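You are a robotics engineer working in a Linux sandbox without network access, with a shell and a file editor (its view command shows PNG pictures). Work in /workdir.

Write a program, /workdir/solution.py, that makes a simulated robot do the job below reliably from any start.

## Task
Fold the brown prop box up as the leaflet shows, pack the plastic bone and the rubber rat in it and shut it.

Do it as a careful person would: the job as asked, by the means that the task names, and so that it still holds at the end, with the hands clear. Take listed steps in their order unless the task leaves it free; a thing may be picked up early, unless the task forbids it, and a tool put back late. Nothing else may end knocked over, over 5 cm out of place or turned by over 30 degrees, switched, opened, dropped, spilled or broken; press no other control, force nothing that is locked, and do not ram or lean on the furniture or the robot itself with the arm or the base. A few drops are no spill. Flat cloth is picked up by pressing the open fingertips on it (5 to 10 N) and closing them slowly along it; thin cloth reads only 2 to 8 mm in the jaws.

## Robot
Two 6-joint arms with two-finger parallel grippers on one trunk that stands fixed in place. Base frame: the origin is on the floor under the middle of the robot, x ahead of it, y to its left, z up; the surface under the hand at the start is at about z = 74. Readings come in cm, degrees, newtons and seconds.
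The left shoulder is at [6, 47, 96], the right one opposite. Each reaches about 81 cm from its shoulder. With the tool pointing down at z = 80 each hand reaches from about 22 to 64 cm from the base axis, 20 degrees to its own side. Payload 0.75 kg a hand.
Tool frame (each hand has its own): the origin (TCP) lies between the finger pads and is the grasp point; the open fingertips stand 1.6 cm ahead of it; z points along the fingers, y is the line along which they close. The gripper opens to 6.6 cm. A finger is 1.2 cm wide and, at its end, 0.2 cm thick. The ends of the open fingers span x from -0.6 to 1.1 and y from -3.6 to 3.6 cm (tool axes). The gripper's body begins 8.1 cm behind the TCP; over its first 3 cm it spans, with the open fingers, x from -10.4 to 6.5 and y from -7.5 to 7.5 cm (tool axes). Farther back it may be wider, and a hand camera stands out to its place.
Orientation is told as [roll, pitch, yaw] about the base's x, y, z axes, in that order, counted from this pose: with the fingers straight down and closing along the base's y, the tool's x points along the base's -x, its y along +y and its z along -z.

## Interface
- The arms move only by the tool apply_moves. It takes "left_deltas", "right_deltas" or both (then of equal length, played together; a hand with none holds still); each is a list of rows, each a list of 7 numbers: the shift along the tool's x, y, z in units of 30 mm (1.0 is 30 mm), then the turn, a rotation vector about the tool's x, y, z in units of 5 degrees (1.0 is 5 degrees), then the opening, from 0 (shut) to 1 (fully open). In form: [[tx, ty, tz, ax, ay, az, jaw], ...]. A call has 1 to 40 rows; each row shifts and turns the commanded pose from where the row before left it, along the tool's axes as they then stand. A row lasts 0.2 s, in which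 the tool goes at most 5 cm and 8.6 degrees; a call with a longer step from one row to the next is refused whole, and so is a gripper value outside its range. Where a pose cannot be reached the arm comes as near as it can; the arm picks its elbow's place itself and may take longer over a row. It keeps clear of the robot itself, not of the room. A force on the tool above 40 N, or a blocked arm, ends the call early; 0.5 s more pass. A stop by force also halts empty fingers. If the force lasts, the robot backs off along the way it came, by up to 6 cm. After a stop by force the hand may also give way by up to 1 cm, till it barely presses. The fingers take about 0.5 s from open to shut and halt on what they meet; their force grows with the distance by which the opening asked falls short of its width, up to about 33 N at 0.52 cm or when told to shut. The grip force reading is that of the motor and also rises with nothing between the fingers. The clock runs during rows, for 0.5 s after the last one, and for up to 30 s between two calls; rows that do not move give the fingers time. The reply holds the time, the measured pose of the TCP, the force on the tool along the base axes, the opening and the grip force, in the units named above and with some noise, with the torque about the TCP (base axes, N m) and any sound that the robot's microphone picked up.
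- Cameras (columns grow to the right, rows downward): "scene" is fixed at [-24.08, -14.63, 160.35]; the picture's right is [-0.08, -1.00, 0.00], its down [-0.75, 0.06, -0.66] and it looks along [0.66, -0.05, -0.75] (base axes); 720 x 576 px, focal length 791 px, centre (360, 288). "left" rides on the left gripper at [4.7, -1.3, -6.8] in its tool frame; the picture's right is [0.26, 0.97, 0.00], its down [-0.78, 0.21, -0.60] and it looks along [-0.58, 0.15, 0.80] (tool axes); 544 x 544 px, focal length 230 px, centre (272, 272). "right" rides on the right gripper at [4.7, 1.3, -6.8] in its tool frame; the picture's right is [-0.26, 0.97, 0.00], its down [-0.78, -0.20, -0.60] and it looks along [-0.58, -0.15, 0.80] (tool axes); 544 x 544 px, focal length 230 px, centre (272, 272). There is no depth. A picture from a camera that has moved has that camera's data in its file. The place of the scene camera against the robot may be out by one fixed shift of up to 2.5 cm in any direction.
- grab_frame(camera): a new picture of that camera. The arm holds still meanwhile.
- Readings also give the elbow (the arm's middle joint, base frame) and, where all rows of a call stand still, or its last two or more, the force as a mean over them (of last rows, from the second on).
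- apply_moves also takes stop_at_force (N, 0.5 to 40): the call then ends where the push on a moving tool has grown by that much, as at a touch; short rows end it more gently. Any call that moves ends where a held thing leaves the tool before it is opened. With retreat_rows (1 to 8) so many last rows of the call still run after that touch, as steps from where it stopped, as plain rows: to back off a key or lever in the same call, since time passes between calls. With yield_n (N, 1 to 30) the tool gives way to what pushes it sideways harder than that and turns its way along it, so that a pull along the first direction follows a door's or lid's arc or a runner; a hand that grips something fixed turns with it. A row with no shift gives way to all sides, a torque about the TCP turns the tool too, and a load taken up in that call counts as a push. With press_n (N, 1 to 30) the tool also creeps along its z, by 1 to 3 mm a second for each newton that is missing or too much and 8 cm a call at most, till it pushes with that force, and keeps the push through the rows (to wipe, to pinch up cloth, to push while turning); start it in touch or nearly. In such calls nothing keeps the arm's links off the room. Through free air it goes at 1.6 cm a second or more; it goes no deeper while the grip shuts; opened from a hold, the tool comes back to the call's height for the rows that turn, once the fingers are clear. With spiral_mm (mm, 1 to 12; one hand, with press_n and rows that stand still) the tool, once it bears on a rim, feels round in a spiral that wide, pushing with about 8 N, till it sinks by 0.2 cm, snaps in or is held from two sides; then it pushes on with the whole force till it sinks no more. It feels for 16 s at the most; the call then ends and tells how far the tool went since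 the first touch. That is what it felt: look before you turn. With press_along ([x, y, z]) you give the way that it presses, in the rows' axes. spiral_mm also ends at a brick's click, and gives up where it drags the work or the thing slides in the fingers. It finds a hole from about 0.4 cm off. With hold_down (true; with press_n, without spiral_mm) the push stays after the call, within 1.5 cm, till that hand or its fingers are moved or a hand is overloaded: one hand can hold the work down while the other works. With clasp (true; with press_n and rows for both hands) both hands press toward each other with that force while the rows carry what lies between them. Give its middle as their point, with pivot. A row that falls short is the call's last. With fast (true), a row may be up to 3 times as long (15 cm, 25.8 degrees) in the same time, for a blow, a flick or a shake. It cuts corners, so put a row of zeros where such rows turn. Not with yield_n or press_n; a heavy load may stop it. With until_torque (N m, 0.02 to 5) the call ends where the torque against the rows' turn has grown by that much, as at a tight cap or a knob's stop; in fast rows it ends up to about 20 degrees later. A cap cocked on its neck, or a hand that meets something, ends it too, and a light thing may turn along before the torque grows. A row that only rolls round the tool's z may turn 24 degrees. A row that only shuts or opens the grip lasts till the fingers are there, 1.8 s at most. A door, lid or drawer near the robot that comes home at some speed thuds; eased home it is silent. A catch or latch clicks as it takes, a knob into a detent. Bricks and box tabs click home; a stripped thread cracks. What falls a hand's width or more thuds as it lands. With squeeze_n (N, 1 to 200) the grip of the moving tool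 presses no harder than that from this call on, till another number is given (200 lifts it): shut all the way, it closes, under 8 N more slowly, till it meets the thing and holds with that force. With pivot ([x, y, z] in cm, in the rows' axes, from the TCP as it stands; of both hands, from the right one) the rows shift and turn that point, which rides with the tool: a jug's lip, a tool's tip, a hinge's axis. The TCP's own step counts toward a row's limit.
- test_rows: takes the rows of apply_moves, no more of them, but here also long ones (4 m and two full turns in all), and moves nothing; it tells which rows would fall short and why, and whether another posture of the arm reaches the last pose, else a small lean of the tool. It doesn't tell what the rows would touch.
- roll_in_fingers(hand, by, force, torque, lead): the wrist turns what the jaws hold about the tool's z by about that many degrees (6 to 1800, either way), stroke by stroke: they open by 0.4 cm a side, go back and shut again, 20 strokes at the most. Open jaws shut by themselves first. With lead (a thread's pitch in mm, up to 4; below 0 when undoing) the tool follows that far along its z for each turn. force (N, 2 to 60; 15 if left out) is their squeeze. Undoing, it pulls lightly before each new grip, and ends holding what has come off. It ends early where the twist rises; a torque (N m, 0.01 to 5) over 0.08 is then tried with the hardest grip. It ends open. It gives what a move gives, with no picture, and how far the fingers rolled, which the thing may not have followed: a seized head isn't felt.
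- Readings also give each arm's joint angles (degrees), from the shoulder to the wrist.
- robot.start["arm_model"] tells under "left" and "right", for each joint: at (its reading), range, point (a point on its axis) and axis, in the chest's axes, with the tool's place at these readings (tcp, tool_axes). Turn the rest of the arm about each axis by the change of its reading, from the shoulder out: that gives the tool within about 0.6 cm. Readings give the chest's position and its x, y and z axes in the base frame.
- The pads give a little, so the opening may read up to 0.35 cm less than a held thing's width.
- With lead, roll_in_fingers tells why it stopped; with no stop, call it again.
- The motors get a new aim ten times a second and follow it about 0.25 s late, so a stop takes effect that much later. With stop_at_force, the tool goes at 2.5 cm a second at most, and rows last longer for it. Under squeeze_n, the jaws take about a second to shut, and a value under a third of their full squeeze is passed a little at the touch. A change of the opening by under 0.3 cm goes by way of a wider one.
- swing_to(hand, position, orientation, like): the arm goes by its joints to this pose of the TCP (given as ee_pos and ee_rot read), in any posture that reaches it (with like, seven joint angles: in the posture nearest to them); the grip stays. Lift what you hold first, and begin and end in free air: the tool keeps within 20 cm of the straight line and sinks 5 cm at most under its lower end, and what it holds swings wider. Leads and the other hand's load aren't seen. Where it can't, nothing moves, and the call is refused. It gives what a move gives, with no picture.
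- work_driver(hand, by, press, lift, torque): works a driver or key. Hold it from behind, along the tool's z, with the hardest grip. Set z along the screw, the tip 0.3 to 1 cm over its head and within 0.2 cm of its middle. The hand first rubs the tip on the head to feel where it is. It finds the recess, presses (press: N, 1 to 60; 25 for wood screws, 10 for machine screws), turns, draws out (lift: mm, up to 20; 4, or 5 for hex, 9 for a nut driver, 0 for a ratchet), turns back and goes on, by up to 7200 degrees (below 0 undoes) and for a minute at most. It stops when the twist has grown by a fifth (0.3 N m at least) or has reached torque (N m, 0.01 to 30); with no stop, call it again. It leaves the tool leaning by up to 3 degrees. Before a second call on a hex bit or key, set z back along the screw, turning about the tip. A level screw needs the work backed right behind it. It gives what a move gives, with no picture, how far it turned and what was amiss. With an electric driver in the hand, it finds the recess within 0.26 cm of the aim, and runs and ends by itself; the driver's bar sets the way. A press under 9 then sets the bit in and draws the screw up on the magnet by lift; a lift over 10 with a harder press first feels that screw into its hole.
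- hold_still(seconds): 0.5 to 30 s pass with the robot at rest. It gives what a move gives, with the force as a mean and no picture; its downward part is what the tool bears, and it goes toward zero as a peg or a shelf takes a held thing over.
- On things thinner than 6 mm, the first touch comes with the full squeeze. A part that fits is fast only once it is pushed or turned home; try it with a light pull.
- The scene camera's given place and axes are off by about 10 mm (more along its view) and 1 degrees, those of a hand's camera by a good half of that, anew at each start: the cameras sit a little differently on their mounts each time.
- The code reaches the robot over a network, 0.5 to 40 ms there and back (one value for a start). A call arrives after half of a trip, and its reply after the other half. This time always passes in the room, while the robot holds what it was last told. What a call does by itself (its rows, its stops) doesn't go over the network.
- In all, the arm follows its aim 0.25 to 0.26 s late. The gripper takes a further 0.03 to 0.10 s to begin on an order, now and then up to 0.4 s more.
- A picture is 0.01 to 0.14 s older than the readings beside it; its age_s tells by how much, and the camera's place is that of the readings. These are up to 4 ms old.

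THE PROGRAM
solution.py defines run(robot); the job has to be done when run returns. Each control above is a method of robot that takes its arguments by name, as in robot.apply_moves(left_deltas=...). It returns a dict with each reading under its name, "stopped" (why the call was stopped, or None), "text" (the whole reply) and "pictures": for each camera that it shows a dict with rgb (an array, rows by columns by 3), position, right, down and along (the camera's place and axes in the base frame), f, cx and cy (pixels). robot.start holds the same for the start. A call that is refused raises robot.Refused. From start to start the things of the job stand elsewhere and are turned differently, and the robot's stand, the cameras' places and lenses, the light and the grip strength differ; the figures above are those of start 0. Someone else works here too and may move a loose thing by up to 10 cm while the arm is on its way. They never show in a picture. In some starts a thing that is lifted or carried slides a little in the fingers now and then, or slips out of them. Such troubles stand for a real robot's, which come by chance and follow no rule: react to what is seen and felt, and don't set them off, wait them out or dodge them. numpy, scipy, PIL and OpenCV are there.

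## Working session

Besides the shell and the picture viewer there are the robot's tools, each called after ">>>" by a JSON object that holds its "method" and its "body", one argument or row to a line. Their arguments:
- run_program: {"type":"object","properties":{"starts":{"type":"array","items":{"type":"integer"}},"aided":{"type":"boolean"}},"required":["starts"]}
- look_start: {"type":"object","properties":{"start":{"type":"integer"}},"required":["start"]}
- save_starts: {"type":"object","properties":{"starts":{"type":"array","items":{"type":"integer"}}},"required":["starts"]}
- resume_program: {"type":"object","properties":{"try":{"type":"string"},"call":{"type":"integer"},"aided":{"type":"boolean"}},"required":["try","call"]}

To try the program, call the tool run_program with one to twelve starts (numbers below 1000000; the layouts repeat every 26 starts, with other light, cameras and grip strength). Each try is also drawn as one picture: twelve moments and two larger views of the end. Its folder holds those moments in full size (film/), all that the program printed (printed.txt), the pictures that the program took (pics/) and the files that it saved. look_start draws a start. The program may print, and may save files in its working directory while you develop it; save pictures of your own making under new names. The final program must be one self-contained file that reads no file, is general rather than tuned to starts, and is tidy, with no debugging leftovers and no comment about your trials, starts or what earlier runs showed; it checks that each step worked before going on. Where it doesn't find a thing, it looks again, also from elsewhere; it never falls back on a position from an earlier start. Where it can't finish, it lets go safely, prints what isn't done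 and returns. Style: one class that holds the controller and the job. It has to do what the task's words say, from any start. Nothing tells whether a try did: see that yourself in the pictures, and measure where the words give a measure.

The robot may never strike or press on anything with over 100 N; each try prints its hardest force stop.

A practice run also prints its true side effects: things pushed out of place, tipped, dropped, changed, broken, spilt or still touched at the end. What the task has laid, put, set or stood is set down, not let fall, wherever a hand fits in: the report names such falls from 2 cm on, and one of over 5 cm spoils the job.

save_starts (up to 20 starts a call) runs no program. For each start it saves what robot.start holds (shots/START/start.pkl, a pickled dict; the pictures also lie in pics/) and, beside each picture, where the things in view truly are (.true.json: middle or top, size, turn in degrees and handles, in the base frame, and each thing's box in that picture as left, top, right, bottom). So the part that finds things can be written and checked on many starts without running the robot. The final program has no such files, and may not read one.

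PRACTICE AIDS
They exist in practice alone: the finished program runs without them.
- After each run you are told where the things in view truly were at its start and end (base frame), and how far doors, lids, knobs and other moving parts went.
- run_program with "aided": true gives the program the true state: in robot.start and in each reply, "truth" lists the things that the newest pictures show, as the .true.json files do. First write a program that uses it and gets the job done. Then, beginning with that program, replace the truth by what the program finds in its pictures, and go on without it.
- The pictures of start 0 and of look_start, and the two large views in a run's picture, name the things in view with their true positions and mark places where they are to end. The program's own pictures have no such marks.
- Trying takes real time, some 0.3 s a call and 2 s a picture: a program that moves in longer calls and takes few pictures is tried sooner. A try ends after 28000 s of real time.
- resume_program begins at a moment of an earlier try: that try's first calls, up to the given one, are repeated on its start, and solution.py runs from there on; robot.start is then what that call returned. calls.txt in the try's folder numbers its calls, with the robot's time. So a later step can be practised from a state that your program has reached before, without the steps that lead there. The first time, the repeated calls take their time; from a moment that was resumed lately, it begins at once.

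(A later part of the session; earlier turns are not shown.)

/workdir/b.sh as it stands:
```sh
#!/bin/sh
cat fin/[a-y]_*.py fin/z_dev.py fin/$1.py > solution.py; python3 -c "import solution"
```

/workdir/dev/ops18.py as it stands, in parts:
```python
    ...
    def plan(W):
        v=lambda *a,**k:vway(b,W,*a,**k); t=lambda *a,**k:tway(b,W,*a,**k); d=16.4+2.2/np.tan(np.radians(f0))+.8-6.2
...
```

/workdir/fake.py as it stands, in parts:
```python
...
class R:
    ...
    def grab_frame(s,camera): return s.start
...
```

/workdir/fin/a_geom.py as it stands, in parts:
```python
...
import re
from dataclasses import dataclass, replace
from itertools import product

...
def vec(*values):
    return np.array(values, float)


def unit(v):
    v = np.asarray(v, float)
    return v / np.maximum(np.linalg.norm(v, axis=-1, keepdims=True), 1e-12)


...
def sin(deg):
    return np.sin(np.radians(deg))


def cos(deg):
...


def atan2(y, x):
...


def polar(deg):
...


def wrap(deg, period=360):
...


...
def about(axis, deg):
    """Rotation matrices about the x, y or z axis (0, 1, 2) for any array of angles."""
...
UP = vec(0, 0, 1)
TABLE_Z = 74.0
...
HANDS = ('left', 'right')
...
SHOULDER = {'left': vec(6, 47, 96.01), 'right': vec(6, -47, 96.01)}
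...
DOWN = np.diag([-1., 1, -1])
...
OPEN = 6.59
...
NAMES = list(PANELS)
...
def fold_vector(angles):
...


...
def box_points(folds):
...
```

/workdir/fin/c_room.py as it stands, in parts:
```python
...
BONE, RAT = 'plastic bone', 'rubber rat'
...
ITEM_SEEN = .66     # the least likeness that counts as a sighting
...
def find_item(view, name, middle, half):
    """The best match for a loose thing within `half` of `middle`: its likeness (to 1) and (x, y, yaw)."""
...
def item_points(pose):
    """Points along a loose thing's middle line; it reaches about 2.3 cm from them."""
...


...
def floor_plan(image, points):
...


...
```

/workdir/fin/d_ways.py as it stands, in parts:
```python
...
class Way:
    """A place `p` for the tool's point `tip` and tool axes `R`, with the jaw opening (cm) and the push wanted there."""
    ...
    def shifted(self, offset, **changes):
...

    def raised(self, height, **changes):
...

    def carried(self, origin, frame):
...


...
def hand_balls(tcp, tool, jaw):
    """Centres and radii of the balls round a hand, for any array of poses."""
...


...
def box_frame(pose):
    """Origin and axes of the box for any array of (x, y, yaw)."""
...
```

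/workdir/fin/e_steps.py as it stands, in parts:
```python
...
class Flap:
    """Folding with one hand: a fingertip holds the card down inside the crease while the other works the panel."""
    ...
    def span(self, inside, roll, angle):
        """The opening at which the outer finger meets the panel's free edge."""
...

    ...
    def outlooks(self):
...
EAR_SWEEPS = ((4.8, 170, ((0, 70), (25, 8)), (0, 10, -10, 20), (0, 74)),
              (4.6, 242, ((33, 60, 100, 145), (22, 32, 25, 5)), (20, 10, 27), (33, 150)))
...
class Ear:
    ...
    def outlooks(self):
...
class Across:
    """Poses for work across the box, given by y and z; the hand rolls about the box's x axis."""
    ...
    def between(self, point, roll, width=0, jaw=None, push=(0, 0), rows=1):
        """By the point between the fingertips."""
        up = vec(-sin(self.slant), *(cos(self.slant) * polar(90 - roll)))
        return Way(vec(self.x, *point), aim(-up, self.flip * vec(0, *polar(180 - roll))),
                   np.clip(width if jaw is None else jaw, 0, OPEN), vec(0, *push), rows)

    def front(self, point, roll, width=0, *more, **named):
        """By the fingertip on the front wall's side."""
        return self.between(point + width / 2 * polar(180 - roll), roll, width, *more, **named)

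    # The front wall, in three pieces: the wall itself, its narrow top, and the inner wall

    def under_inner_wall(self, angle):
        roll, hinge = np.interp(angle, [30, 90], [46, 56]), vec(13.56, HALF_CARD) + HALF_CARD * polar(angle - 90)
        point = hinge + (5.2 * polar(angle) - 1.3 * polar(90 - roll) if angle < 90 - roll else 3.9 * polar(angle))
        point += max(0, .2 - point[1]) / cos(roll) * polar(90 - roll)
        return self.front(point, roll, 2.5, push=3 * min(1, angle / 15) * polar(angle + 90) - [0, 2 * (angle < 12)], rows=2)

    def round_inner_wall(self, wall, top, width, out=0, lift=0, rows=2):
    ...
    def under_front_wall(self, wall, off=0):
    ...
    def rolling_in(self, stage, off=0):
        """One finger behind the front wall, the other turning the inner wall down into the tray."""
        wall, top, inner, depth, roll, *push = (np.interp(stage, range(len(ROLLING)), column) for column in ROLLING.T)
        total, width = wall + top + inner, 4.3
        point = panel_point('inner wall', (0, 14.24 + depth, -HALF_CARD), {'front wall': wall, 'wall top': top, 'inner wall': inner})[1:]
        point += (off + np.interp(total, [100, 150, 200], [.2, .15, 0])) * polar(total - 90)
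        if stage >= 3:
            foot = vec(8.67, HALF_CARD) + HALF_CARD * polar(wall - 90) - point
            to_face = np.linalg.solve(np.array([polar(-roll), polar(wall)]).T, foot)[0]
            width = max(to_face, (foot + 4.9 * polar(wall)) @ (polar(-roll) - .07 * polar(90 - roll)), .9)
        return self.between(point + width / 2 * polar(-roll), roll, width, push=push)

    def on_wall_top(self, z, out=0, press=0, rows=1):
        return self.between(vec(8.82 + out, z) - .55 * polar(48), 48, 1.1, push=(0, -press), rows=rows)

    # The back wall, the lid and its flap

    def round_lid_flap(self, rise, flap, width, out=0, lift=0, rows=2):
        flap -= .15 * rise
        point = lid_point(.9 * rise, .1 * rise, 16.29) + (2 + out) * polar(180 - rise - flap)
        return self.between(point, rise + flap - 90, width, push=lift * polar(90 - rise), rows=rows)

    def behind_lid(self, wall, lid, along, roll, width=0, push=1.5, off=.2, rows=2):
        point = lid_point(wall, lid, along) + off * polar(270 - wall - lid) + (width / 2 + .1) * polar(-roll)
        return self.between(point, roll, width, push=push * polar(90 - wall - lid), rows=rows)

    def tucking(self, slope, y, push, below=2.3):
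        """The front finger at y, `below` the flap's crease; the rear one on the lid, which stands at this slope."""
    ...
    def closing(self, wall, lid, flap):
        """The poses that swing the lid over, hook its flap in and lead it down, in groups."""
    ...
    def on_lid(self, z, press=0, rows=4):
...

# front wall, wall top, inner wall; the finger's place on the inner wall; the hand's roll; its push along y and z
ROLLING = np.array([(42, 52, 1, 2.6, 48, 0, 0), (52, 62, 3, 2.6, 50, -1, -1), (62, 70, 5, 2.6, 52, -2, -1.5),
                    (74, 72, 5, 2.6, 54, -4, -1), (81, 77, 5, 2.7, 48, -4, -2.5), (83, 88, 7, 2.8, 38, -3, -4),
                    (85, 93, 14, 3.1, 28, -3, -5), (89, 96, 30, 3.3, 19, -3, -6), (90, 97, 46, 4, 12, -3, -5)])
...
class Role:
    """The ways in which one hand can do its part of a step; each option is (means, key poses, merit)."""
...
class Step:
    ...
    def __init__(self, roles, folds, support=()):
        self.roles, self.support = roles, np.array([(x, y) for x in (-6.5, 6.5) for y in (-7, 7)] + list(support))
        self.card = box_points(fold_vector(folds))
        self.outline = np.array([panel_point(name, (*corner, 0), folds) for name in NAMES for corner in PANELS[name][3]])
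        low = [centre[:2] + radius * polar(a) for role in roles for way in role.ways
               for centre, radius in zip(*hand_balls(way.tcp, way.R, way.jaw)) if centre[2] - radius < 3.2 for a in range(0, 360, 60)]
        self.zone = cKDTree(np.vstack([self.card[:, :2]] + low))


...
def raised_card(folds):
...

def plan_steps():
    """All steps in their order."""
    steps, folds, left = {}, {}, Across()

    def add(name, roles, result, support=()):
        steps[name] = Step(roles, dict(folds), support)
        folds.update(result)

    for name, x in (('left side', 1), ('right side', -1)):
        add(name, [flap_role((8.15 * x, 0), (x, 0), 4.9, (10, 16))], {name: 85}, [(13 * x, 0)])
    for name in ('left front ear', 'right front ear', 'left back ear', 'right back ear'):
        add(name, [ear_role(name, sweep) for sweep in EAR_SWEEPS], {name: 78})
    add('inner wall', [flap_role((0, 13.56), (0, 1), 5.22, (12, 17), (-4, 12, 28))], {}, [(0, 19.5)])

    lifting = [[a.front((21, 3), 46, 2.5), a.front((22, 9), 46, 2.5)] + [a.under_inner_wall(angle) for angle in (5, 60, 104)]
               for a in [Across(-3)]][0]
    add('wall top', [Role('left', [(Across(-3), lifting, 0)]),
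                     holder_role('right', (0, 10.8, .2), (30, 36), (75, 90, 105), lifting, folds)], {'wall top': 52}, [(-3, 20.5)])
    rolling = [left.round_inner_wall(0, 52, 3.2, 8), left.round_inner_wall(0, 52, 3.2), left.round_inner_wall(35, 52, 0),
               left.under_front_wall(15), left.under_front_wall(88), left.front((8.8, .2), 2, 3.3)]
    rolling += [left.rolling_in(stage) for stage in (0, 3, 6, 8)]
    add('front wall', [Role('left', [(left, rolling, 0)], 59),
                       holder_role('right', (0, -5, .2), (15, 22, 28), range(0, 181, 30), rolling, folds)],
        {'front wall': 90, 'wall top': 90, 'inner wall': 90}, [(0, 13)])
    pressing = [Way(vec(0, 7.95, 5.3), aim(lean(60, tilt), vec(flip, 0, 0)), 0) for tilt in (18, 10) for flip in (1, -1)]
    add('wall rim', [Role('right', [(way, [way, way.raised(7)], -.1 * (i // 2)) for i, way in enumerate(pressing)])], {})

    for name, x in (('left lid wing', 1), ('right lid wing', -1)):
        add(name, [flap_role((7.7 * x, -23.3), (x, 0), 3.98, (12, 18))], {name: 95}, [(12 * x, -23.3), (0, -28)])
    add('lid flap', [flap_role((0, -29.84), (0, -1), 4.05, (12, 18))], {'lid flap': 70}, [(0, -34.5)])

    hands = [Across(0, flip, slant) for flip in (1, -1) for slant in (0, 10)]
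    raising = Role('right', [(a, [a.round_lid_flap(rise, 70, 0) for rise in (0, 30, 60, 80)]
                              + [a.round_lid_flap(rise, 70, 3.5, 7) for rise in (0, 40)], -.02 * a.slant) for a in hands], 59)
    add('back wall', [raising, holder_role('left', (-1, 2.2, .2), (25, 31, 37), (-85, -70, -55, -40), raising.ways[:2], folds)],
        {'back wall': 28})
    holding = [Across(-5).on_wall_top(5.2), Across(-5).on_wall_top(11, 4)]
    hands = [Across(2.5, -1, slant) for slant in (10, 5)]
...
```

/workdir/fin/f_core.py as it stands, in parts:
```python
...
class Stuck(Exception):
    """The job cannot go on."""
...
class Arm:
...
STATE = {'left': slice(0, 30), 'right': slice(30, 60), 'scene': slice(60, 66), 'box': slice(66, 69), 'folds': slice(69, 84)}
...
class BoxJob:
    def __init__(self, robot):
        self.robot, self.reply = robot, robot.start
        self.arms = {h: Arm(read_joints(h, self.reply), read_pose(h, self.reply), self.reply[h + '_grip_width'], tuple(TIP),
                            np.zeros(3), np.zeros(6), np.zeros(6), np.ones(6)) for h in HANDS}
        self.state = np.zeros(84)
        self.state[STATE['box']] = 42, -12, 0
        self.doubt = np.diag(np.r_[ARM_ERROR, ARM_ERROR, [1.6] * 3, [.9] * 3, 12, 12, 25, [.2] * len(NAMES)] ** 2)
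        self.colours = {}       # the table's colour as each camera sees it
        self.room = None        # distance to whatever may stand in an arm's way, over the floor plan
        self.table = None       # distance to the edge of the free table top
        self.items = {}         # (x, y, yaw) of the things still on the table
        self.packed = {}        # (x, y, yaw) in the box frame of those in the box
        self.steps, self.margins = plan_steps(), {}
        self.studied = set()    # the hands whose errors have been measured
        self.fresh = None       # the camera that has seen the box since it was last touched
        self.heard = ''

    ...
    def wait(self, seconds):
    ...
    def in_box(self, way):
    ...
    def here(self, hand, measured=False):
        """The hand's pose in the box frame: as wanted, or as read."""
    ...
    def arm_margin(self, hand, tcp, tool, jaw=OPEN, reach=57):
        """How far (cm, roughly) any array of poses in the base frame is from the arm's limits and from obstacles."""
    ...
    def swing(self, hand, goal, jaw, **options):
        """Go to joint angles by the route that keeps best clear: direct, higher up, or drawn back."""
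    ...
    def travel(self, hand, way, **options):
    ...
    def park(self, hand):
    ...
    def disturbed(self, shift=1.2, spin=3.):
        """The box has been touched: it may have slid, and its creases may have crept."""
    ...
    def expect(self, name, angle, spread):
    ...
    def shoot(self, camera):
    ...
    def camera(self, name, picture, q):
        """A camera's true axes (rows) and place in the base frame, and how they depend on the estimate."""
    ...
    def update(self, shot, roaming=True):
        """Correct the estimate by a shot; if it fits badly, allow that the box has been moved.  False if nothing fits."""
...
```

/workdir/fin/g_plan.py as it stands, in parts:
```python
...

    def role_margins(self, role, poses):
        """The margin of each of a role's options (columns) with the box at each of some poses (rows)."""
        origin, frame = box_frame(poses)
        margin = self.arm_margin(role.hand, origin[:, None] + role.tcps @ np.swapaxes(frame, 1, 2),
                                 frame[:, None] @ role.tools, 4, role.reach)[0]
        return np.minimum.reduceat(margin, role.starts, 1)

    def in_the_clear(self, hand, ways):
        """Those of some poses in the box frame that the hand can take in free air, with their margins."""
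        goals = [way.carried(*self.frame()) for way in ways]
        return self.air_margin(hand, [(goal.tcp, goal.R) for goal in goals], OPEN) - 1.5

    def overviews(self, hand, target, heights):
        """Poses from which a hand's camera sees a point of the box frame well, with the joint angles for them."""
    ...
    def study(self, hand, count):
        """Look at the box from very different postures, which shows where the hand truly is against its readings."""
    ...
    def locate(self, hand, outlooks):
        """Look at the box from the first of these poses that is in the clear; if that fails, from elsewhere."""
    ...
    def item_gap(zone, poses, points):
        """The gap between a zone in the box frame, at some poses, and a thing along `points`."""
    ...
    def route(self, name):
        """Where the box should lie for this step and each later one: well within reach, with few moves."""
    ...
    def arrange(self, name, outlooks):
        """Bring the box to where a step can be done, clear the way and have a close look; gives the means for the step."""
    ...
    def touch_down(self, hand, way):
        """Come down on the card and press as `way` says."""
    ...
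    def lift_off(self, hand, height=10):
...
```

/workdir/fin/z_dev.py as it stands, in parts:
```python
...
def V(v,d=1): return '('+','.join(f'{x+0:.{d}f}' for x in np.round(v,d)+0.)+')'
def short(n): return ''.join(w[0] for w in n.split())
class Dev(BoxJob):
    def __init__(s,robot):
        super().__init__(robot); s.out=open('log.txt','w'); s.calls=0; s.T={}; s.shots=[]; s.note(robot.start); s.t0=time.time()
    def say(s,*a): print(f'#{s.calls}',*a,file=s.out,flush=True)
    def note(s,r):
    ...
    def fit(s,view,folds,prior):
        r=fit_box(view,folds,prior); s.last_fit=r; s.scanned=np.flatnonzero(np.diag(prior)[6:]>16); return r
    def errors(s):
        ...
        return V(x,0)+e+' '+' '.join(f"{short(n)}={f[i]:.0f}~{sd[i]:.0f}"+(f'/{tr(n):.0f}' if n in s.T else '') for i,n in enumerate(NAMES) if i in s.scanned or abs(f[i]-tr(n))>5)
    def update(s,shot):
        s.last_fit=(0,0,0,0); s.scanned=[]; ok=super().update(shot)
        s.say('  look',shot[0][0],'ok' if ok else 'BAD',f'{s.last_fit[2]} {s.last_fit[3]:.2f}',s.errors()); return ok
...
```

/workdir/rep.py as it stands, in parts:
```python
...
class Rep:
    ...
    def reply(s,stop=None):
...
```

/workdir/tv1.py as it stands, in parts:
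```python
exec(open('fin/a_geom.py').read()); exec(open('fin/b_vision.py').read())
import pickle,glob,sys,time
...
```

```bash
cd /workdir; cat > fin/h_fold.py <<'E'

    # ------------------------------------------------------------ folding with one hand

    def seat(self, flap, inside, angle, width, roll, press):
        """Set the inner fingertip on the card and the outer one beside the panel's edge."""
        origin, frame = self.frame()
        beyond = .3 * unit((origin + frame @ flap.hinge - SHOULDER['right']) * [1, 1, 0]) @ frame
        self.move('right', *(flap.way(inside, z, roll, width).shifted(beyond) for z in (7, flap.length * sin(angle) + 1.5, 1.2)),
                  flap.way(inside, .2, roll, width, press=3, rows=3), flap.way(inside, .2, roll, width, press=press, rows=4))

    def stroke(self, flap, angle, squeeze, top=42, on_to=0, hold=4, dip=0, press=20):
        """Pinch the panel's edge and roll the hand, so that friction lifts it; gives the angle aimed at."""
        inside = max(-2.4, flap.length * cos(angle) + .65 + .2 * (angle < 8) - OPEN)
        level = (dip - np.degrees(.22 / flap.span(inside, 0, angle))) * (angle < 12)
        width, way = flap.span(inside, level, angle), partial(flap.way, inside, .2)
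        self.seat(flap, inside, angle, min(OPEN, width + 1), level, press)
        self.move('right', way(level, width, width, press, 3), way(level, width, width - 1.2, press),
                  way(level, width, width - 1.2, press, 5), squeeze_n=squeeze)
        ways = []
        for roll in (level + 2, level + 4, *np.linspace(level + 7, top, 11)):
            peak = roll + np.degrees(np.arcsin(min(.95, sin(angle) - inside * sin(roll) / flap.length)))
            width = flap.span(inside, roll, peak)
            ways.append(way(roll, width, width - 1.2, press * np.interp(roll, [10, top], [1, .8])))
        self.move('right', *ways)

        def against(a, roll, bite):
            return way(roll, flap.gap(inside, roll, a), flap.gap(inside, roll, a) - bite, .8 * press)

        if on_to > peak > top + 42:
            self.move('right', *(against(a, top, .3) for a in np.linspace(peak, on_to, 8)), squeeze_n=22, learn=False)
            peak = on_to
        self.wait(hold)
        rest = .55 * (peak - 25)
        wide, roll = min(OPEN, flap.gap(inside, 0, rest) + 1.2), top / 2 * (peak <= 90)
        if peak > 90:
            back = [against(a, np.interp(a, [rest, 90, peak], [0, 5, top]), -.3) for a in np.linspace(peak, rest, 12)]
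        else:
            back = [way(top, width, press=.8 * press), way(top, wide, press=.8 * press, rows=4), way(roll, wide, press=press / 2)]
        self.move('right', *back, way(roll, wide, press=press / 2, rows=2), flap.way(inside, 1.2, roll, wide, rows=3),
                  flap.way(inside, 7, 0, wide), learn=False)
        return peak

    def overbend(self, flap, angle, schedule, hold):
        """Bend a half-raised panel far beyond upright and hold it there, so that it springs back to upright."""
        inside, press = max(-4.3, flap.length * cos(angle) - 5.8), schedule[0][2]
        wide = min(OPEN, flap.gap(inside, 0, angle) + 1)
        self.seat(flap, inside, angle, wide, 0, press)
        angles, rolls, presses = np.array([(angle, 0, press)] + [row for row in schedule if row[0] > angle + 4]).T

        def against(a, bite, share):
            roll = np.interp(a, angles, rolls)
            width = flap.gap(inside, roll, a)
            return flap.way(inside, .2, roll, width, width - bite, share * np.interp(a, angles, presses))

        sweep = np.linspace(angle, angles[-1], int((angles[-1] - angle) / 5) + 2)
        self.move('right', *(against(a, .2, 1) for a in sweep), squeeze_n=30, learn=False)
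        self.wait(hold)
        self.move('right', *(against(a, 0, .8) for a in sweep[::-2] if a > .6 * angles[-1] - 14),
                  flap.way(inside, .2, 0, wide, press=press / 2, rows=3), learn=False)
        self.move('right', flap.way(inside, 1, 0, wide, rows=3), flap.way(inside, 7, 0, wide))
        return angles[-1]

    def sprung_back(self, name, before, peak):
        """A crease has been bent to `peak`, if all went well; otherwise it is as before."""
        hoped = max(before, .62 * (peak - 12))
        self.disturbed()
        self.expect(name, .35 * before + .65 * hoped, max(5, (hoped - before) / 3))

    def crease(self, name, goal, enough, schedule, squeeze):
        """Work a panel up until it stands at `goal` by itself."""
        misses = overbends = 0
        while misses < 6 and overbends < 2:
            flap, = self.arrange(name, Flap.outlooks)
            angle = self.angle(name)
            if angle < 55:
                peak = self.stroke(flap, angle, squeeze + misses, on_to=min(125, 1.67 * goal + 20), dip=DIPS[misses])
            else:
                peak, overbends = self.overbend(flap, angle, schedule, 7 + 6 * overbends), overbends + 1
            self.sprung_back(name, angle, peak)
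            self.locate('right', flap.outlooks())
            if self.angle(name) >= goal:
                return
            misses += self.angle(name) < angle + 5
        if self.angle(name) < enough:
            raise Stuck(f'the {name} does not stay up')

    def turn_ear(self, name):
        """Sweep an ear in, past its place, until it stays across the end of the tray."""
        for attempt in range(5):
            second = bool(self.angle(name) > 24)
            ear = self.arrange(name, lambda *ears: ears[second].outlooks())[second]
            angle, peak = self.angle(name), ear.sweep[-1][1] + 5 * max(0, attempt - 1) * second
            self.move('right', *(ear.way(angle, z, wider=3) for z in (8.5, 6, 1.2)))
            self.move('right', ear.way(angle, press=3, rows=3, wider=3), ear.way(angle, press=9, rows=3, wider=3))
            self.move('right', *(ear.way(a, press=9) for a in np.linspace(angle, peak, int((peak - angle) / 6))), squeeze_n=15, learn=False)
            self.wait(6 if second else .5)
            rest = .6 * (peak - 14) - 4
            self.move('right', *(ear.way(a, press=6) for a in np.linspace(peak, rest, 5)), ear.way(rest, press=4.5, rows=2, wider=1),
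                      ear.way(rest, 1.2, rows=3, wider=1), ear.way(rest, 8, wider=1), learn=False)
            self.sprung_back(name, angle, peak - 10)
            self.disturbed(.5, 4)
            self.locate('right', EAR_LOOKS(ear))
            if self.angle(name) > 73 - 3 * max(0, attempt - 1):
                return
        raise Stuck(f'the {name} does not stay in')

    def inner_slope(self):
        """The angle from the top of the front wall to the free edge of the inner wall."""
        inner = self.angle('inner wall')
        return self.angle('wall top') + atan2(4.58 * sin(inner), .68 + 4.58 * cos(inner))

    def lift_inner_edge(self, goal):
        """Raise the edge of the inner wall just enough for a finger to get under it."""
        for attempt, dip in enumerate(DIPS + DIPS[:2]):
            flap, = self.arrange('inner wall', Flap.outlooks)
            self.stroke(flap, max(0, self.inner_slope()), 7 + .7 * attempt, top=28, hold=2, dip=dip / 2, press=21)
            self.disturbed()
            self.expect('wall top', self.angle('wall top') + 4, 6)
            self.expect('inner wall', self.angle('inner wall'), 1)
            self.locate('right', flap.outlooks())
            if self.inner_slope() >= goal:
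                return
        raise Stuck('the inner wall cannot be lifted')

    # ------------------------------------------------------------ folding with both hands

    def hold(self, hand, way, press):
        self.travel(hand, way.raised(11))
        self.touch_down(hand, replace(way, push=-press * UP))
        self.disturbed(.3, 1)

    def bend_wall_top(self):
        """With the front wall held flat, bend the inner wall up at the crease on top of the front wall."""
        for goal in (6, 10, 14):
            if self.inner_slope() < goal:
                self.lift_inner_edge(goal)
            left, holder = self.arrange('wall top', Across.front_outlooks)
            self.hold('right', holder, 25)
            self.locate('left', left.front_outlooks())
            start = self.inner_slope()
            self.move('left', left.front((22, 7), 46, 2.5), left.front((21, 2), 46, 2.5), left.front((20, .2), 46, 2.5, push=(0, -2), rows=4))
            for angles in ((0, start, start + 10, start + 20), (max(45, start + 25), 58, 70), (82, 94, 104)):
                self.move('left', *map(left.under_inner_wall, angles), learn=False)
            self.wait(5)
            self.move('left', left.under_inner_wall(80), left.under_inner_wall(60), left.front((20, 3), 50, 2.5),
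                      left.front((20, 8), 46, 2.5), learn=False)
            self.lift_off('right')
            self.sprung_back('wall top', start, 96)
            self.expect('inner wall', self.angle('inner wall'), 2.5)
            self.locate('left', left.front_outlooks())
            if self.inner_slope() > 40:
                return
        raise Stuck('the top of the front wall does not bend')

    def lift_front_wall(self, left):
        """Pull the front wall up by the inner wall, far enough for the fingers to get behind it."""
        for _ in range(3):
            if self.angle('front wall') > 13:
                return
            grip = partial(left.round_inner_wall, top=self.inner_slope())
            wall = self.angle('front wall')
            self.move('left', grip(wall, width=3.2, out=8), grip(wall, width=3.2, out=4))
            self.move('left', grip(wall, width=3.2), grip(wall, width=0, rows=5), grip(wall, width=0, rows=3), squeeze_n=25, learn=False)
            self.move('left', *(grip(a, width=0, lift=min(6, a / 3)) for a in (max(wall, 10), 20, 30, 36)))
            self.wait(3)
            self.move('left', grip(22, width=0), grip(22, width=3.2, rows=4), grip(22, width=3.2, out=5))
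            self.disturbed(.3, 1)
            self.expect('front wall', 15, 7)
            self.locate('left', left.front_outlooks())
        if self.angle('front wall') < 10:
            raise Stuck('the front wall does not come up')

    def roll_in(self, left):
        """Stand the front wall up and turn the inner wall down over the ears."""
        wall = self.angle('front wall')
        if wall < 38:
            self.move('left', left.front((17.3, 8), 30), left.front((16, 3.5), 42), left.front((15, 1.2), 50))
            for angles in ((wall - 5, wall + 5, wall + 15), (max(48, wall + 20), 60), (72, 80, 86)):
                self.move('left', *map(left.under_front_wall, angles))
            self.wait(3)
            self.move('left', left.under_front_wall(65), left.under_front_wall(45, .5), left.rolling_in(0, 1.5))
        else:
            self.move('left', left.rolling_in(0, 4), left.rolling_in(0, 1.5))
        for stage in range(len(ROLLING) - 1):
            self.move('left', *map(left.rolling_in, np.linspace(stage, stage + 1, 6)[stage > 0:]), squeeze_n=40, learn=False)
        self.move('left', left.front((8.85, .1), 6, 3.3, push=(-2, -5), rows=5), left.front((8.85, 0), 6, 3.3, push=(-2, -7), rows=3), learn=False)
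        for width, jaw, press in ((2.4, 2.4, 4), (1.7, 1.6, 3), (1.1, .8, 0), (1, 0, 0)):
            self.move('left', left.front((8.85, .1), 5, width, jaw, (0, -press), 5), learn=False)
        self.move('left', left.front((9, .6), 5, 1.3, 0, rows=2), left.front((9.6, .8), 5, 2.6, rows=4), learn=False)

    def pull_home(self, left):
        """Squeeze the rolled wall at its foot and pull it down until its tabs click into the base."""
        self.move('left', left.front((9.6, .9), 1, 2.6, rows=3))
        for squeeze, pulls in ((10, (16,)), (33, (15, 28, 10, 30))):
            self.move('left', left.front((8.85, .9), 1, 1, .8, rows=5), left.front((8.85, .9), 1, 1, 0, rows=5), squeeze_n=squeeze, learn=False)
            for pull in pulls:
                if self.heard.count('click') < 2:
                    self.move('left', left.front((8.85, .7), 1, 1, 0, (0, -pull), 5), learn=False)
        self.move('left', left.front((8.85, .9), 1, 1, 0, rows=3), left.front((9.6, 1), 2, 2.6, rows=4), left.front((9.6, 7.5), 6, 2.6))

    def press_rim(self):
        """Press the top of the rolled wall flat."""
        way, = self.arrange('wall rim', lambda way: [way.raised(8)])
        self.move('right', way.raised(5), way.raised(1))
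        for press in (5, 15, 25):
            self.move('right', replace(way, push=-press * UP, rows=4), learn=False)
        self.lift_off('right', 8)
        self.disturbed(.5, 1.5)
        self.locate('right', [way.raised(8)])

    def roll_front_wall(self):
        self.heard = ''
        for _ in range(3):
            left, holder = self.arrange('front wall', Across.front_outlooks)
            self.hold('right', holder, 25)
            self.locate('left', left.front_outlooks())
            if self.angle('front wall') < 78:
                self.lift_front_wall(left)
                self.roll_in(left)
            else:
                self.move('left', left.front((9.6, 8), 3, 2.8), left.front((9.6, 4), 2, 2.8))
            self.pull_home(left)
            self.lift_off('right')
            self.disturbed(.6, 1.5)
            locked = 'click' in self.heard
            for name, angle, spread in (('front wall', 89, 12), ('wall top', 82, 6), ('inner wall', 97, 12), ('left side', 90, 3),
                                        ('right side', 90, 3), ('left front ear', 90, 4), ('right front ear', 90, 4)):
                self.expect(name, angle, 1.5 if locked else spread)
            self.locate('left', left.front_outlooks())
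            if self.angle('front wall') > 78:
                self.press_rim()
                if 'click' in self.heard:
                    self.expect('wall top', 92, 2)
                    self.expect('inner wall', 88, 2)
                    return
        raise Stuck('the tabs of the front wall do not lock')

    def raise_back_wall(self):
        """With the base held down, swing the lid up by its flap, which creases the back wall."""
        for _ in range(3):
            right, holder = self.arrange('back wall', lambda right, _: right.flap_outlooks(self.angle('back wall'), self.angle('lid flap')))
            if 'left' not in self.studied:
                self.study('left', 5)
            self.hold('left', holder, 20)
            start = self.angle('back wall') + self.angle('lid')
            self.locate('right', right.flap_outlooks(start, self.angle('lid flap')))
            grip = partial(right.round_lid_flap, flap=self.angle('lid flap'))
            self.move('right', grip(start, width=3.5, out=7), grip(start, width=3.5, out=3))
            self.move('right', grip(start, width=3.5), grip(start, width=0, rows=5), grip(start, width=0), squeeze_n=15, learn=False)
            for rises in ((8, 16), (24, 35), (50, 65), (80,)):
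                self.move('right', *(grip(max(rise, start), width=0, lift=1) for rise in rises))
            self.wait(3)
            self.move('right', grip(60, width=0), grip(40, width=0), grip(40, width=3.5, rows=4), grip(40, width=3.5, out=5))
            self.lift_off('left')
            self.disturbed(.6, 1.5)
            self.expect('back wall', 22, 8)
            self.expect('lid', 2, 2.5)
            self.locate('right', right.flap_outlooks(30, self.angle('lid flap')))
            if self.angle('back wall') + self.angle('lid') > 18:
                return
        raise Stuck('the back wall does not come up')

    def lid_is_shut(self):
        return self.angle('back wall') + self.angle('lid') > 174

    def press_lid(self, right):
        self.move('right', right.on_lid(5.7, 7), right.on_lid(5.6, 12), learn=False)
        self.wait(10)
        self.move('right', right.on_lid(5.9, rows=3), right.on_lid(7, rows=3), right.on_lid(14))

    def check_lid(self, right):
        """Look at the lid after it has had time to spring open."""
        self.wait(8)
        self.disturbed(1, 2)
        for name, angle, spread in (('back wall', 87, 4), ('lid', 88, 14), ('lid flap', 86, 4), ('left back ear', 90, 2), ('right back ear', 90, 2)):
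            self.expect(name, angle, spread)
        self.locate('right', [right.between((y, z), roll, OPEN) for y, z, roll in ((5, 20, -14), (0, 21, -25))])

    def shut(self):
        """Hold the front wall, swing the lid over, tuck its flap in behind the wall and press it home."""
        for _ in range(3):
            right, left = self.arrange('lid', lambda right, _: right.lid_outlooks())
            self.locate('left', [replace(left.on_wall_top(11, 4), jaw=OPEN)])
            self.move('left', left.on_wall_top(8, 2.5), left.on_wall_top(5.6, 1.2))
            self.move('left', left.on_wall_top(5.55, -.1, rows=4))
            self.move('left', left.on_wall_top(5.2, press=3, rows=3), left.on_wall_top(5.2, press=20, rows=5))
            self.disturbed(.3, 1)
            self.locate('right', right.lid_outlooks())
            wall, lid = self.angle('back wall'), self.angle('lid')
            behind = right.behind_lid(wall, lid, 14, -65, push=0, off=4)
            self.travel('right', right.between((-36, 24), -40))
            self.move('right', right.between((min(-33, behind.p[1] - 4), behind.p[2] + 2), -65), behind)
            for ways in right.closing(wall, lid, self.angle('lid flap')):
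                self.move('right', *ways, squeeze_n=40, learn=False)
            self.move('left', left.on_wall_top(5.2, rows=4), left.on_wall_top(5.6, 1.5, rows=3), left.on_wall_top(11, 7))
            self.move('right', right.tucking(8, 8.4, (0, -5), 1.2), learn=False)
            self.press_lid(right)
            self.expect('back wall', 88, 2)
            self.expect('lid', 92, 2)
            self.park('left')
            self.check_lid(right)
            if not self.lid_is_shut() and self.angle('back wall') + self.angle('lid') > 163:
                self.move('right', right.on_lid(11))
                self.press_lid(right)
                self.check_lid(right)
            if self.lid_is_shut():
                return
        raise Stuck('the lid does not stay shut')
E
cat > fin/i_pack.py <<'E'

    # ------------------------------------------------------------ the bone and the rat

    def sight(self, name, shot, middle, half):
        """Look for a loose thing in a shot and note where it is."""
        view = self.view(shot)
        score, pose = find_item(view, name, middle, half) if view else (0, None)
        if score > ITEM_SEEN:
            self.items[name] = pose
        return score > ITEM_SEEN

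    def find_thing(self, name):
        """Search for a loose thing: where it last was, then all over the table, with either hand's camera."""
        places = [pose[:2] for pose in [self.items.pop(name, None)] if pose is not None] + [vec(38, 12), vec(56, 14), vec(46, -12)]
        for height, place, hand in product((14, 22), places, HANDS):
            origin, frame = self.frame()
            postures = [q for _, q in self.overviews(hand, (place - origin[:2]) @ frame[:2, :2], (height,))]
            if postures:
                self.park(HANDS[hand == 'left'])
                self.swing(hand, min(postures, key=lambda q: abs(q[3:] - [0, 80, 90 * (height > 14)]).sum()), OPEN)
                if self.sight(name, self.shoot(hand), place, 22):
                    return
        raise Stuck(f'the {name} is nowhere to be seen')

    def in_the_way(self, name):
        """Points on the raised card and on the other things, in the base frame."""
        origin, frame = self.frame()
        others = [pose for other, pose in self.items.items() if other != name] + [self.from_box(pose) for pose in self.packed.values()]
        bodies = [np.c_[item_points(pose) + side * polar(pose[2] + 90), [TABLE_Z + 2] * 5] for pose in others for side in (-1.2, 1.2)]
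        return cKDTree(np.vstack([origin + raised_card(self.state[STATE['folds']]) @ frame.T, *bodies]))

    def from_box(self, pose):
        origin, frame = self.frame()
        return vec(*(origin[:2] + frame[:2, :2] @ pose[:2]), pose[2] + self.state[STATE['box']][2])

    def plan_carry(self, name, spots, merits, hands=HANDS):
        """The best way to take a thing to one of some spots: its margin, the hand, the spot and the hand's poses."""
        twists = np.repeat([0, -20, 20], 2)
        picks, obstacles, plans = self.items[name] + np.outer(twists + [0, 180] * 3, [0, 0, 1]), self.in_the_way(name), []
        for hand in hands:
            role = grasp_role(hand)
            margin = np.minimum(self.role_margins(role, picks, obstacles)[:, None], self.role_margins(role, spots, obstacles))
            spin = wrap(spots[:, 2] - picks[:, 2:])
            worth = np.minimum(margin, 2) + role.merits + (merits - .003 * abs(spin) - .02 * abs(twists)[:, None])[..., None]
            for i, j, k in zip(*np.unravel_index(np.argsort(-worth, None)[:60], worth.shape)):
                path = picks[i] + np.linspace(0, 1, 7)[:, None] * vec(*(spots[j] - picks[i])[:2], spin[i, j])
                ways = [role.means[k].raised(7.5).carried(*box_frame(pose)) for pose in path]
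                margins, q = self.arm_margin(hand, np.array([w.tcp for w in ways]), np.array([w.R for w in ways]), 3, 59.5)
                if margins.min() > min(0, margin[i, j, k]) - .5 and abs(np.diff(q, axis=0)).max() < 60:
                    plans.append((worth[i, j, k], margin[i, j, k], hand, path[-1], [self.in_box(w) for w in ways]))
                    break
        return max(plans, key=lambda plan: plan[0])[1:] if plans else (-9, None, None, None)

    def carry(self, name, destinations, floor=0.):
        """Take a thing to the best of the spots that `destinations` gives.  True if it was set down there."""
        for _ in range(4):
            margin, hand, spot, ways = self.plan_carry(name, *destinations())
            if margin < -1:
                return False
            if hand not in self.studied:
                self.study(hand, 7)
                continue
            self.park(HANDS[hand == 'left'])
            self.travel(hand, ways[0].raised(2, jaw=OPEN))
            before, shot = self.items[name], self.shoot(hand)
            self.update(shot)
            if not self.sight(name, shot, before[:2], 14):
                self.find_thing(name)
            elif np.linalg.norm((self.items[name] - before)[:2]) < 3:
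                break
        margin, hand, spot, ways = self.plan_carry(name, *destinations(), hands=[hand])
        if margin < -1:
            return False
        pick, place = ways[0].raised(-7.5), ways[-1].raised(floor - 7.4)
        self.travel(hand, ways[0])
        self.move(hand, pick.raised(3))
        self.move(hand, pick)
        self.move(hand, replace(pick, jaw=0, rows=7), squeeze_n=16, learn=False)
        gripped = self.width(hand)
        for leg in ([ways[0]], ways[1:], [place.raised(2), place]):
            if not .7 < self.width(hand) < 5:
                self.move(hand, replace(self.here(hand), jaw=5, rows=3), self.here(hand).raised(4, jaw=5))
                self.find_thing(name)
                return False
            self.move(hand, *(replace(way, jaw=0) for way in leg), step=3)
        held, self.items[name] = self.width(hand) > .7, spot
        self.move(hand, replace(place, jaw=0, rows=2), replace(place, jaw=min(gripped + 1.8, 5.4), rows=4),
                  place.raised(7, jaw=min(gripped + 1.8, 5.4)), place.raised(10, jaw=OPEN))
        self.disturbed(.3, 1)
        shot = self.shoot(hand)
        self.update(shot)
        if not self.sight(name, shot, spot[:2], 9) and not held:
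            self.find_thing(name)
        return held

    def swept(self, route):
        """The zones that steps need, each with the poses that the box takes for it and on the way there."""
        last = self.state[STATE['box']]
        for name, pose in route.items():
            yield self.steps[name].zone, pose[None]
            if (pose != last).any():
                yield self.steps[name].footprint, np.linspace(last, pose, 6)
            last = pose

    def resting_places(self, name, route):
        """Spots on the table where a thing is out of the way of all that is to come, and their merits."""
        spots = np.array(list(product(range(26, 68, 2), range(-30, 36, 2), range(0, 180, 30))), float)
        points = spots[:, None, :2] + np.arange(-4, 4.1, 2)[:, None] * polar(spots[:, 2]).T[:, None]
        gap = np.minimum(2 * floor_plan(self.table, points) - 5, 2 * floor_plan(self.room, points) - 9).min(1)
        for pose in (pose for other, pose in self.items.items() if other != name):
            gap = np.minimum(gap, 2 * cKDTree(item_points(pose)).query(points)[0].min(1) - 10)
        for zone, poses in self.swept(route):
            for pose in poses:
                hopeful = gap > -2
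                gap[hopeful] = np.minimum(gap[hopeful], self.item_gap(zone, pose, points[hopeful]))
        merits = .6 * np.minimum(gap, 5) - .08 * np.linalg.norm(spots[:, :2] - SHOULDER['left'][:2], axis=1)
        best = np.argsort(-merits)[:80]
        return np.vstack([spots[best], spots[best] + [0, 0, 180]]), np.tile(merits[best], 2)

    def clear_way(self, route):
        """Move aside a thing that lies in the way of a route's first step.  True if one was handled."""
        first = dict(list(route.items())[:1])
        for name, pose in self.items.items():
            if self.moves[name] < 4 and min(self.item_gap(zone, poses, item_points(pose)).min() for zone, poses in self.swept(first)) < .8:
                self.moves[name] += 1
                self.carry(name, partial(self.resting_places, name, route))
                return True
        return False

    def slots(self):
        """Spots in the tray, clear of the wings and the flap that are to come down into it and of what is packed."""
        spots = np.array([(x, -1.3, yaw + half) for x in (-3.2, -2.6, 2.6, 3.2) for yaw in (80, 90, 100) for half in (0, 180)])
        gaps = np.array([min([tray_margin(spot)] + [cKDTree(item_points(pose)).query(item_points(spot))[0].min() - 4.4
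                                                    for pose in self.packed.values()]) for spot in spots])
        return np.array([self.from_box(spot) for spot in spots]), np.minimum(gaps, 1) + 3 * np.minimum(gaps, 0)

    def pack(self, name):
        for attempt in range(6):
            if self.plan_carry(name, *self.slots())[0] < .3 and attempt in (0, 2):
                self.carry(name, partial(self.resting_places, name, self.route('lid')))
                continue
            held = self.carry(name, self.slots, floor=.3)
            origin, frame = self.frame()
            pose = vec(*((self.items[name][:2] - origin[:2]) @ frame[:2, :2]), self.items[name][2] - self.state[STATE['box']][2])
            if held and tray_margin(pose) > -.8:
                self.packed[name] = pose
                del self.items[name]
                return
        raise Stuck(f'the {name} cannot be put in the box')
E
cat > fin/j_run.py <<'E'

    # ------------------------------------------------------------ the job

    def stages(self):
        yield 'finding the things', self.survey
        yield 'measuring the right hand', partial(self.study, 'right', 7)
        for name in ('left side', 'right side'):
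            yield f'raising the {name}', partial(self.crease, name, 81, 76, WALL_BENDING, 10)
        for name in ('left front ear', 'right front ear', 'left back ear', 'right back ear'):
            yield f'turning the {name} in', partial(self.turn_ear, name)
        yield 'creasing the top of the front wall', self.bend_wall_top
        yield 'locking the front wall', self.roll_front_wall
        for name in ('left lid wing', 'right lid wing'):
            yield f'raising the {name}', partial(self.crease, name, 90, 84, WING_BENDING, 11)
        yield 'creasing the lid flap', partial(self.crease, 'lid flap', 56, 50, WING_BENDING[:3], 11)
        yield 'raising the back wall', self.raise_back_wall
        for name in (RAT, BONE):
            yield f'packing the {name}', partial(self.pack, name)
        yield 'shutting the lid', self.shut

    def let_go(self):
        """Stop pressing, set down whatever is held, and take both hands clear."""
        for hand in HANDS:
            way = self.here(hand, measured=True)
            with suppress(Stuck, self.robot.Refused):
                if way.p[2] < 12:
                    wide = min(OPEN, self.width(hand) + 1.5)
                    self.move(hand, way.raised(0, rows=3), way.raised(.3, jaw=wide, rows=3), way.raised(12 - way.p[2], jaw=wide), learn=False)
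        for hand in HANDS:
            with suppress(self.robot.Refused):
                self.park(hand)
E
python3 - <<'E'
p='fin/a_geom.py'; s=open(p).read()
s=s.replace("from dataclasses import dataclass, replace\n","from collections import Counter\nfrom contextlib import suppress\nfrom dataclasses import dataclass, replace\nfrom functools import partial\n")
open(p,'w').write(s)
p='fin/f_core.py'; s=open(p).read()
s=s.replace("        self.steps, self.margins =","        self.moves = Counter()  # how often each thing has been moved aside\n        self.steps, self.margins =")
open(p,'w').write(s)
p='fin/g_plan.py'; s=open(p).read()
a=s.index("    def role_margins"); b=s.index("    def in_the_clear")
s=s[:a]+'''    def role_margins(self, role, poses, obstacles=None):
        """The margin of each of a role's options (columns) with its work at each of some poses (rows)."""
        origin, frame = box_frame(poses)
        tcp, tool = origin[:, None] + role.tcps @ np.swapaxes(frame, 1, 2), frame[:, None] @ role.tools
        margin = self.arm_margin(role.hand, tcp, tool, role.ways[0].jaw, role.reach)[0]
        if obstacles:
            centres, radii = hand_balls(tcp, tool, role.ways[0].jaw)
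            margin = np.minimum(margin, 1 + 2 * (obstacles.query(centres, distance_upper_bound=7)[0] - radii).min(-1))
        return np.minimum.reduceat(margin, role.starts, 1)

'''+s[b:]
open(p,'w').write(s)
p='fin/h_fold.py'; s=open(p).read()
s=s.replace("EAR_LOOKS(ear)","replace(ear, sweep=EAR_SWEEPS[1]).outlooks()")
open(p,'w').write(s)
p='fin/e_steps.py'; s=open(p).read()
s=s.replace('''    def under_inner_wall(self, angle):''','''    def front_outlooks(self, *_):
        return [self.between((y, z), roll, OPEN) for y, z, roll in ((20.5, 11, 35), (18, 12, 35), (17, 12.5, 45))]

    def under_inner_wall(self, angle):''')
s=s.replace('''    def behind_lid(self,''','''    def flap_outlooks(self, rise, flap):
        return [self.round_lid_flap(rise, flap, OPEN, out) for out in (10, 8)]

    def lid_outlooks(self):
        return [self.between((y, z), roll, OPEN) for y, z, roll in ((-14, 22, -30), (-20, 24, -35), (-28, 25, -40))]

    def behind_lid(self,''')
s=s.replace('''# front wall, wall top, inner wall; the finger''','''# the panel's angle, the hand's roll and its press
WALL_BENDING = ((85, 5, 14), (100, 25, 14), (120, 36, 16), (140, 36, 18), (153, 32, 20))
WING_BENDING = ((85, 8, 12), (100, 26, 13), (125, 36, 14), (150, 35, 15), (168, 22, 16))
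DIPS = (0, -1.2, 1.2, -2.4, 0, -1.2)     # changes of the hand's roll, tried in turn where a panel's edge is not caught
# front wall, wall top, inner wall; the finger''')
s=s.replace("        self.zone = cKDTree(np.vstack([self.card[:, :2]] + low))","        self.footprint, self.zone = cKDTree(card), cKDTree(np.vstack([card] + low))")
s=s.replace("        self.card = box_points(fold_vector(folds))\n","        card = box_points(fold_vector(folds))[:, :2]\n")
s=s.replace('''    lifting = [[a.front((21, 3), 46, 2.5), a.front((22, 9), 46, 2.5)] + [a.under_inner_wall(angle) for angle in (5, 60, 104)]
               for a in [Across(-3)]][0]
    add('wall top', [Role('left', [(Across(-3), lifting, 0)]),''','''    lifter = Across(-3)
    lifting = [lifter.front((21, 3), 46, 2.5), lifter.front((22, 9), 46, 2.5), *map(lifter.under_inner_wall, (5, 60, 104))]
    add('wall top', [Role('left', [(lifter, lifting, 0)]),''')
s=s.replace('''def plan_steps():''','''def grasp_role(hand):
    """Grasps of a thing that lies along the x axis."""
    options = []
    for roll, slant in product(range(-24, 25, 12), range(-50, 51, 10)):
        way = Way(vec(0, 0, .55 + 1.6 * abs(sin(roll)) + .6 * abs(sin(slant))), about(0, roll) @ about(1, slant) @ DOWN, 5.6)
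        options.append((way, [way, way.raised(9)], -.04 * abs(roll) - .02 * abs(slant)))
    return Role(hand, options, 59.5)


def tray_margin(pose):
    """How far a thing in the tray is from where the lid's wings and flap come down."""
    x, y = item_points(pose).T
    return min((4.7 - abs(x)).min(), (y + 6).min(), (3.6 - y).min())


def plan_steps():''')
open(p,'w').write(s)
p='fin/z_dev.py'; s=open(p).read()
a=s.index("    def update(s,shot)")
s=s[:a]+'''    def update(s,shot,**k):
        s.scanned=[]; s.fits=[]; ok=super().update(shot,**k)
        s.say('  look',shot[0][0],'ok' if ok else 'BAD',*[f'{r[2]}:{r[3]:.2f}' for r in s.fits],s.errors()); return ok
    def sight(s,name,shot,middle,half):
        ok=super().sight(name,shot,middle,half); t=s.T.get(name)
        s.say('  sight',name,ok,V(s.items[name]) if ok else '',V([*(s.items[name][:2]-t['centre'][:2]),wrap(s.items[name][2]-t['yaw'],180)]) if ok and t else ''); return ok
    def drag(s,goal): s.say(' drag',V(s.state[66:69],0),'->',V(goal,0)); super().drag(goal)
    def stroke(s,f,a,sq,**k): s.say(f' stroke {a:.0f} sq{sq:.0f}',V(f.along[:2],0),f.slant,f.corner); return super().stroke(f,a,sq,**k)
    def overbend(s,f,a,*k): s.say(f' overbend {a:.0f}'); return super().overbend(f,a,*k)
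    def plan_carry(s,name,*a,**k):
        r=super().plan_carry(name,*a,**k); s.say(' carry',name,f'{r[0]:.1f}',r[1],*([V(r[2],0),V(r[3][0].R[:,2])] if r[1] else [])); return r
    def move(s,hand,*ways,**k):
        r=super().move(hand,*ways,**k)
        if s.verbose:
            p=s.here(hand,True).p; s.say('   ',hand[0],V(p),'e'+V(p-ways[-1].p),f'w{s.width(hand):.1f}','F'+V(s.frame()[1].T@s.reply[hand+'_force'],0),s.spy())
        return r
    def spy(s):
        if not s.T or s.verbose<2: return ''
        s.note(s.robot.grab_frame(camera='scene')); s.calls+=1; now={short(n):round(s.T[n]['now']) for n in NAMES if n in s.T and 'now' in s.T[n]}; b=s.T['brown prop box']; x=s.state[66:69]
        o=' '.join(f'{k}={v}' for k,v in now.items() if abs(v-s.told.get(k,0))>2); s.told.update({k:v for k,v in now.items() if abs(v-s.told.get(k,0))>2})
        return o+' B'+V([*((b['centre'][:2]-x[:2])@s.frame()[1][:2,:2]),wrap(b['yaw']+180-x[2])])
    def store(s):
        d={k:v for k,v in s.__dict__.items() if k not in('robot','reply','out','steps','margins','fits','last_fit','verbose')}; d['arms']={h:vars(a) for h,a in s.arms.items()}
        pickle.dump(d,open(f'state{s.calls}.pkl','wb'))
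    def load(s,f):
        s.__dict__.update(pickle.load(open(f,'rb'))); s.arms={h:Arm(**a) for h,a in s.arms.items()}
    def go(s,first=0,last=99,verbose={}):
        try:
            for i,(title,work) in enumerate(s.stages()):
                if first<=i<=last:
                    s.verbose=verbose.get(i,0); s.say(f'== {i} {title} t={s.reply["clock"]:.0f} real={time.time()-s.t0:.0f}'); s.store(); work()
            s.say('== DONE'); s.store()
        except Exception as e: s.say('== FAIL',e if isinstance(e,Stuck) else traceback.format_exc()[-900:])
        s.verbose=0
        if last==99: s.let_go()
        s.say('== END',f't={s.reply["clock"]:.0f} real={time.time()-s.t0:.0f}')
'''
s=s.replace("s.last_fit=r; s.scanned","s.fits.append(r); s.scanned").replace("s.shots=[];","s.shots=[]; s.verbose=0; s.told={};")
open(p,'w').write(s)
E
cat > fin/x2.py <<'E'
def run(robot):
    Dev(robot).go(0,7)
E
./b.sh x2; cat fake.py | head -60
```

```text
import sys,pickle,os,json,numpy as np
src=open('/workdir/solution.py').read(); S=int(sys.argv[1])
os.makedirs(f'/tmp/fk_start{S}',exist_ok=True); os.chdir(f'/tmp/fk_start{S}')
g={}; exec(compile(src,'solution.py','exec'),g)
class R:
    class Refused(Exception): pass
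    def __init__(s):
        s.start=pickle.load(open(f'/workdir/shots/{S%26}/start.pkl','rb')); s.st=dict(s.start)
        tr=json.load(open(f'/workdir/shots/{S%26}/pics/000_scene.true.json')); s.start['truth']=tr if isinstance(tr,list) else tr['things']
        s.P={h:(np.array(s.start[h+'_ee_pos']),g['rot'](s.start[h+'_ee_rot'])) for h in('left','right')}; s.q={h:g['readq'](h,s.start) for h in s.P}
        s.st.update(stopped=None,text='clock: 0'); s.n=0
    def apply_moves(s,**k):
        s.st=dict(s.st); s.n+=1
        for h in s.P:
            for r in k.get(h+'_deltas',[]):
                r=np.array(r); assert np.linalg.norm(r[:3])*3<=5 and np.linalg.norm(r[3:6])*5<=8.6 and 0<=r[6]<=1,r
                p,Rr=s.P[h]; s.P[h]=(p+Rr@r[:3]*3,Rr@g['RV'](r[3:6]*5)); s.q[h]=g['ik'](h,*s.P[h],s.q[h]); s.st[h+'_grip_width']=r[6]*6.59
                if g['margin'](s.q[h])<0: print('OUT',h,s.n,s.P[h][0],s.q[h])
            s.st[h+'_ee_pos']=list(s.P[h][0]); s.st[h+'_ee_rot']=list(g['rpy'](s.P[h][1])); q=s.q[h]*[g['SG'][h],1,1,g['SG'][h],1,g['SG'][h]]; s.st[h+'_joint angles']=[q[0],q[1],0,*q[2:]]
        s.st['clock']+=.5+.2*max(len(k.get(h+'_deltas',[])) for h in s.P)
        return s.st
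    def hold_still(s,seconds): return s.st
    def grab_frame(s,camera): return s.start
g['Est'].update=lambda *a:None
if len(sys.argv)>3: exec(sys.argv[3],g)
g['run'](R()); print(''.join(open('log.txt').readlines()[-int(sys.argv[2]):]))
```

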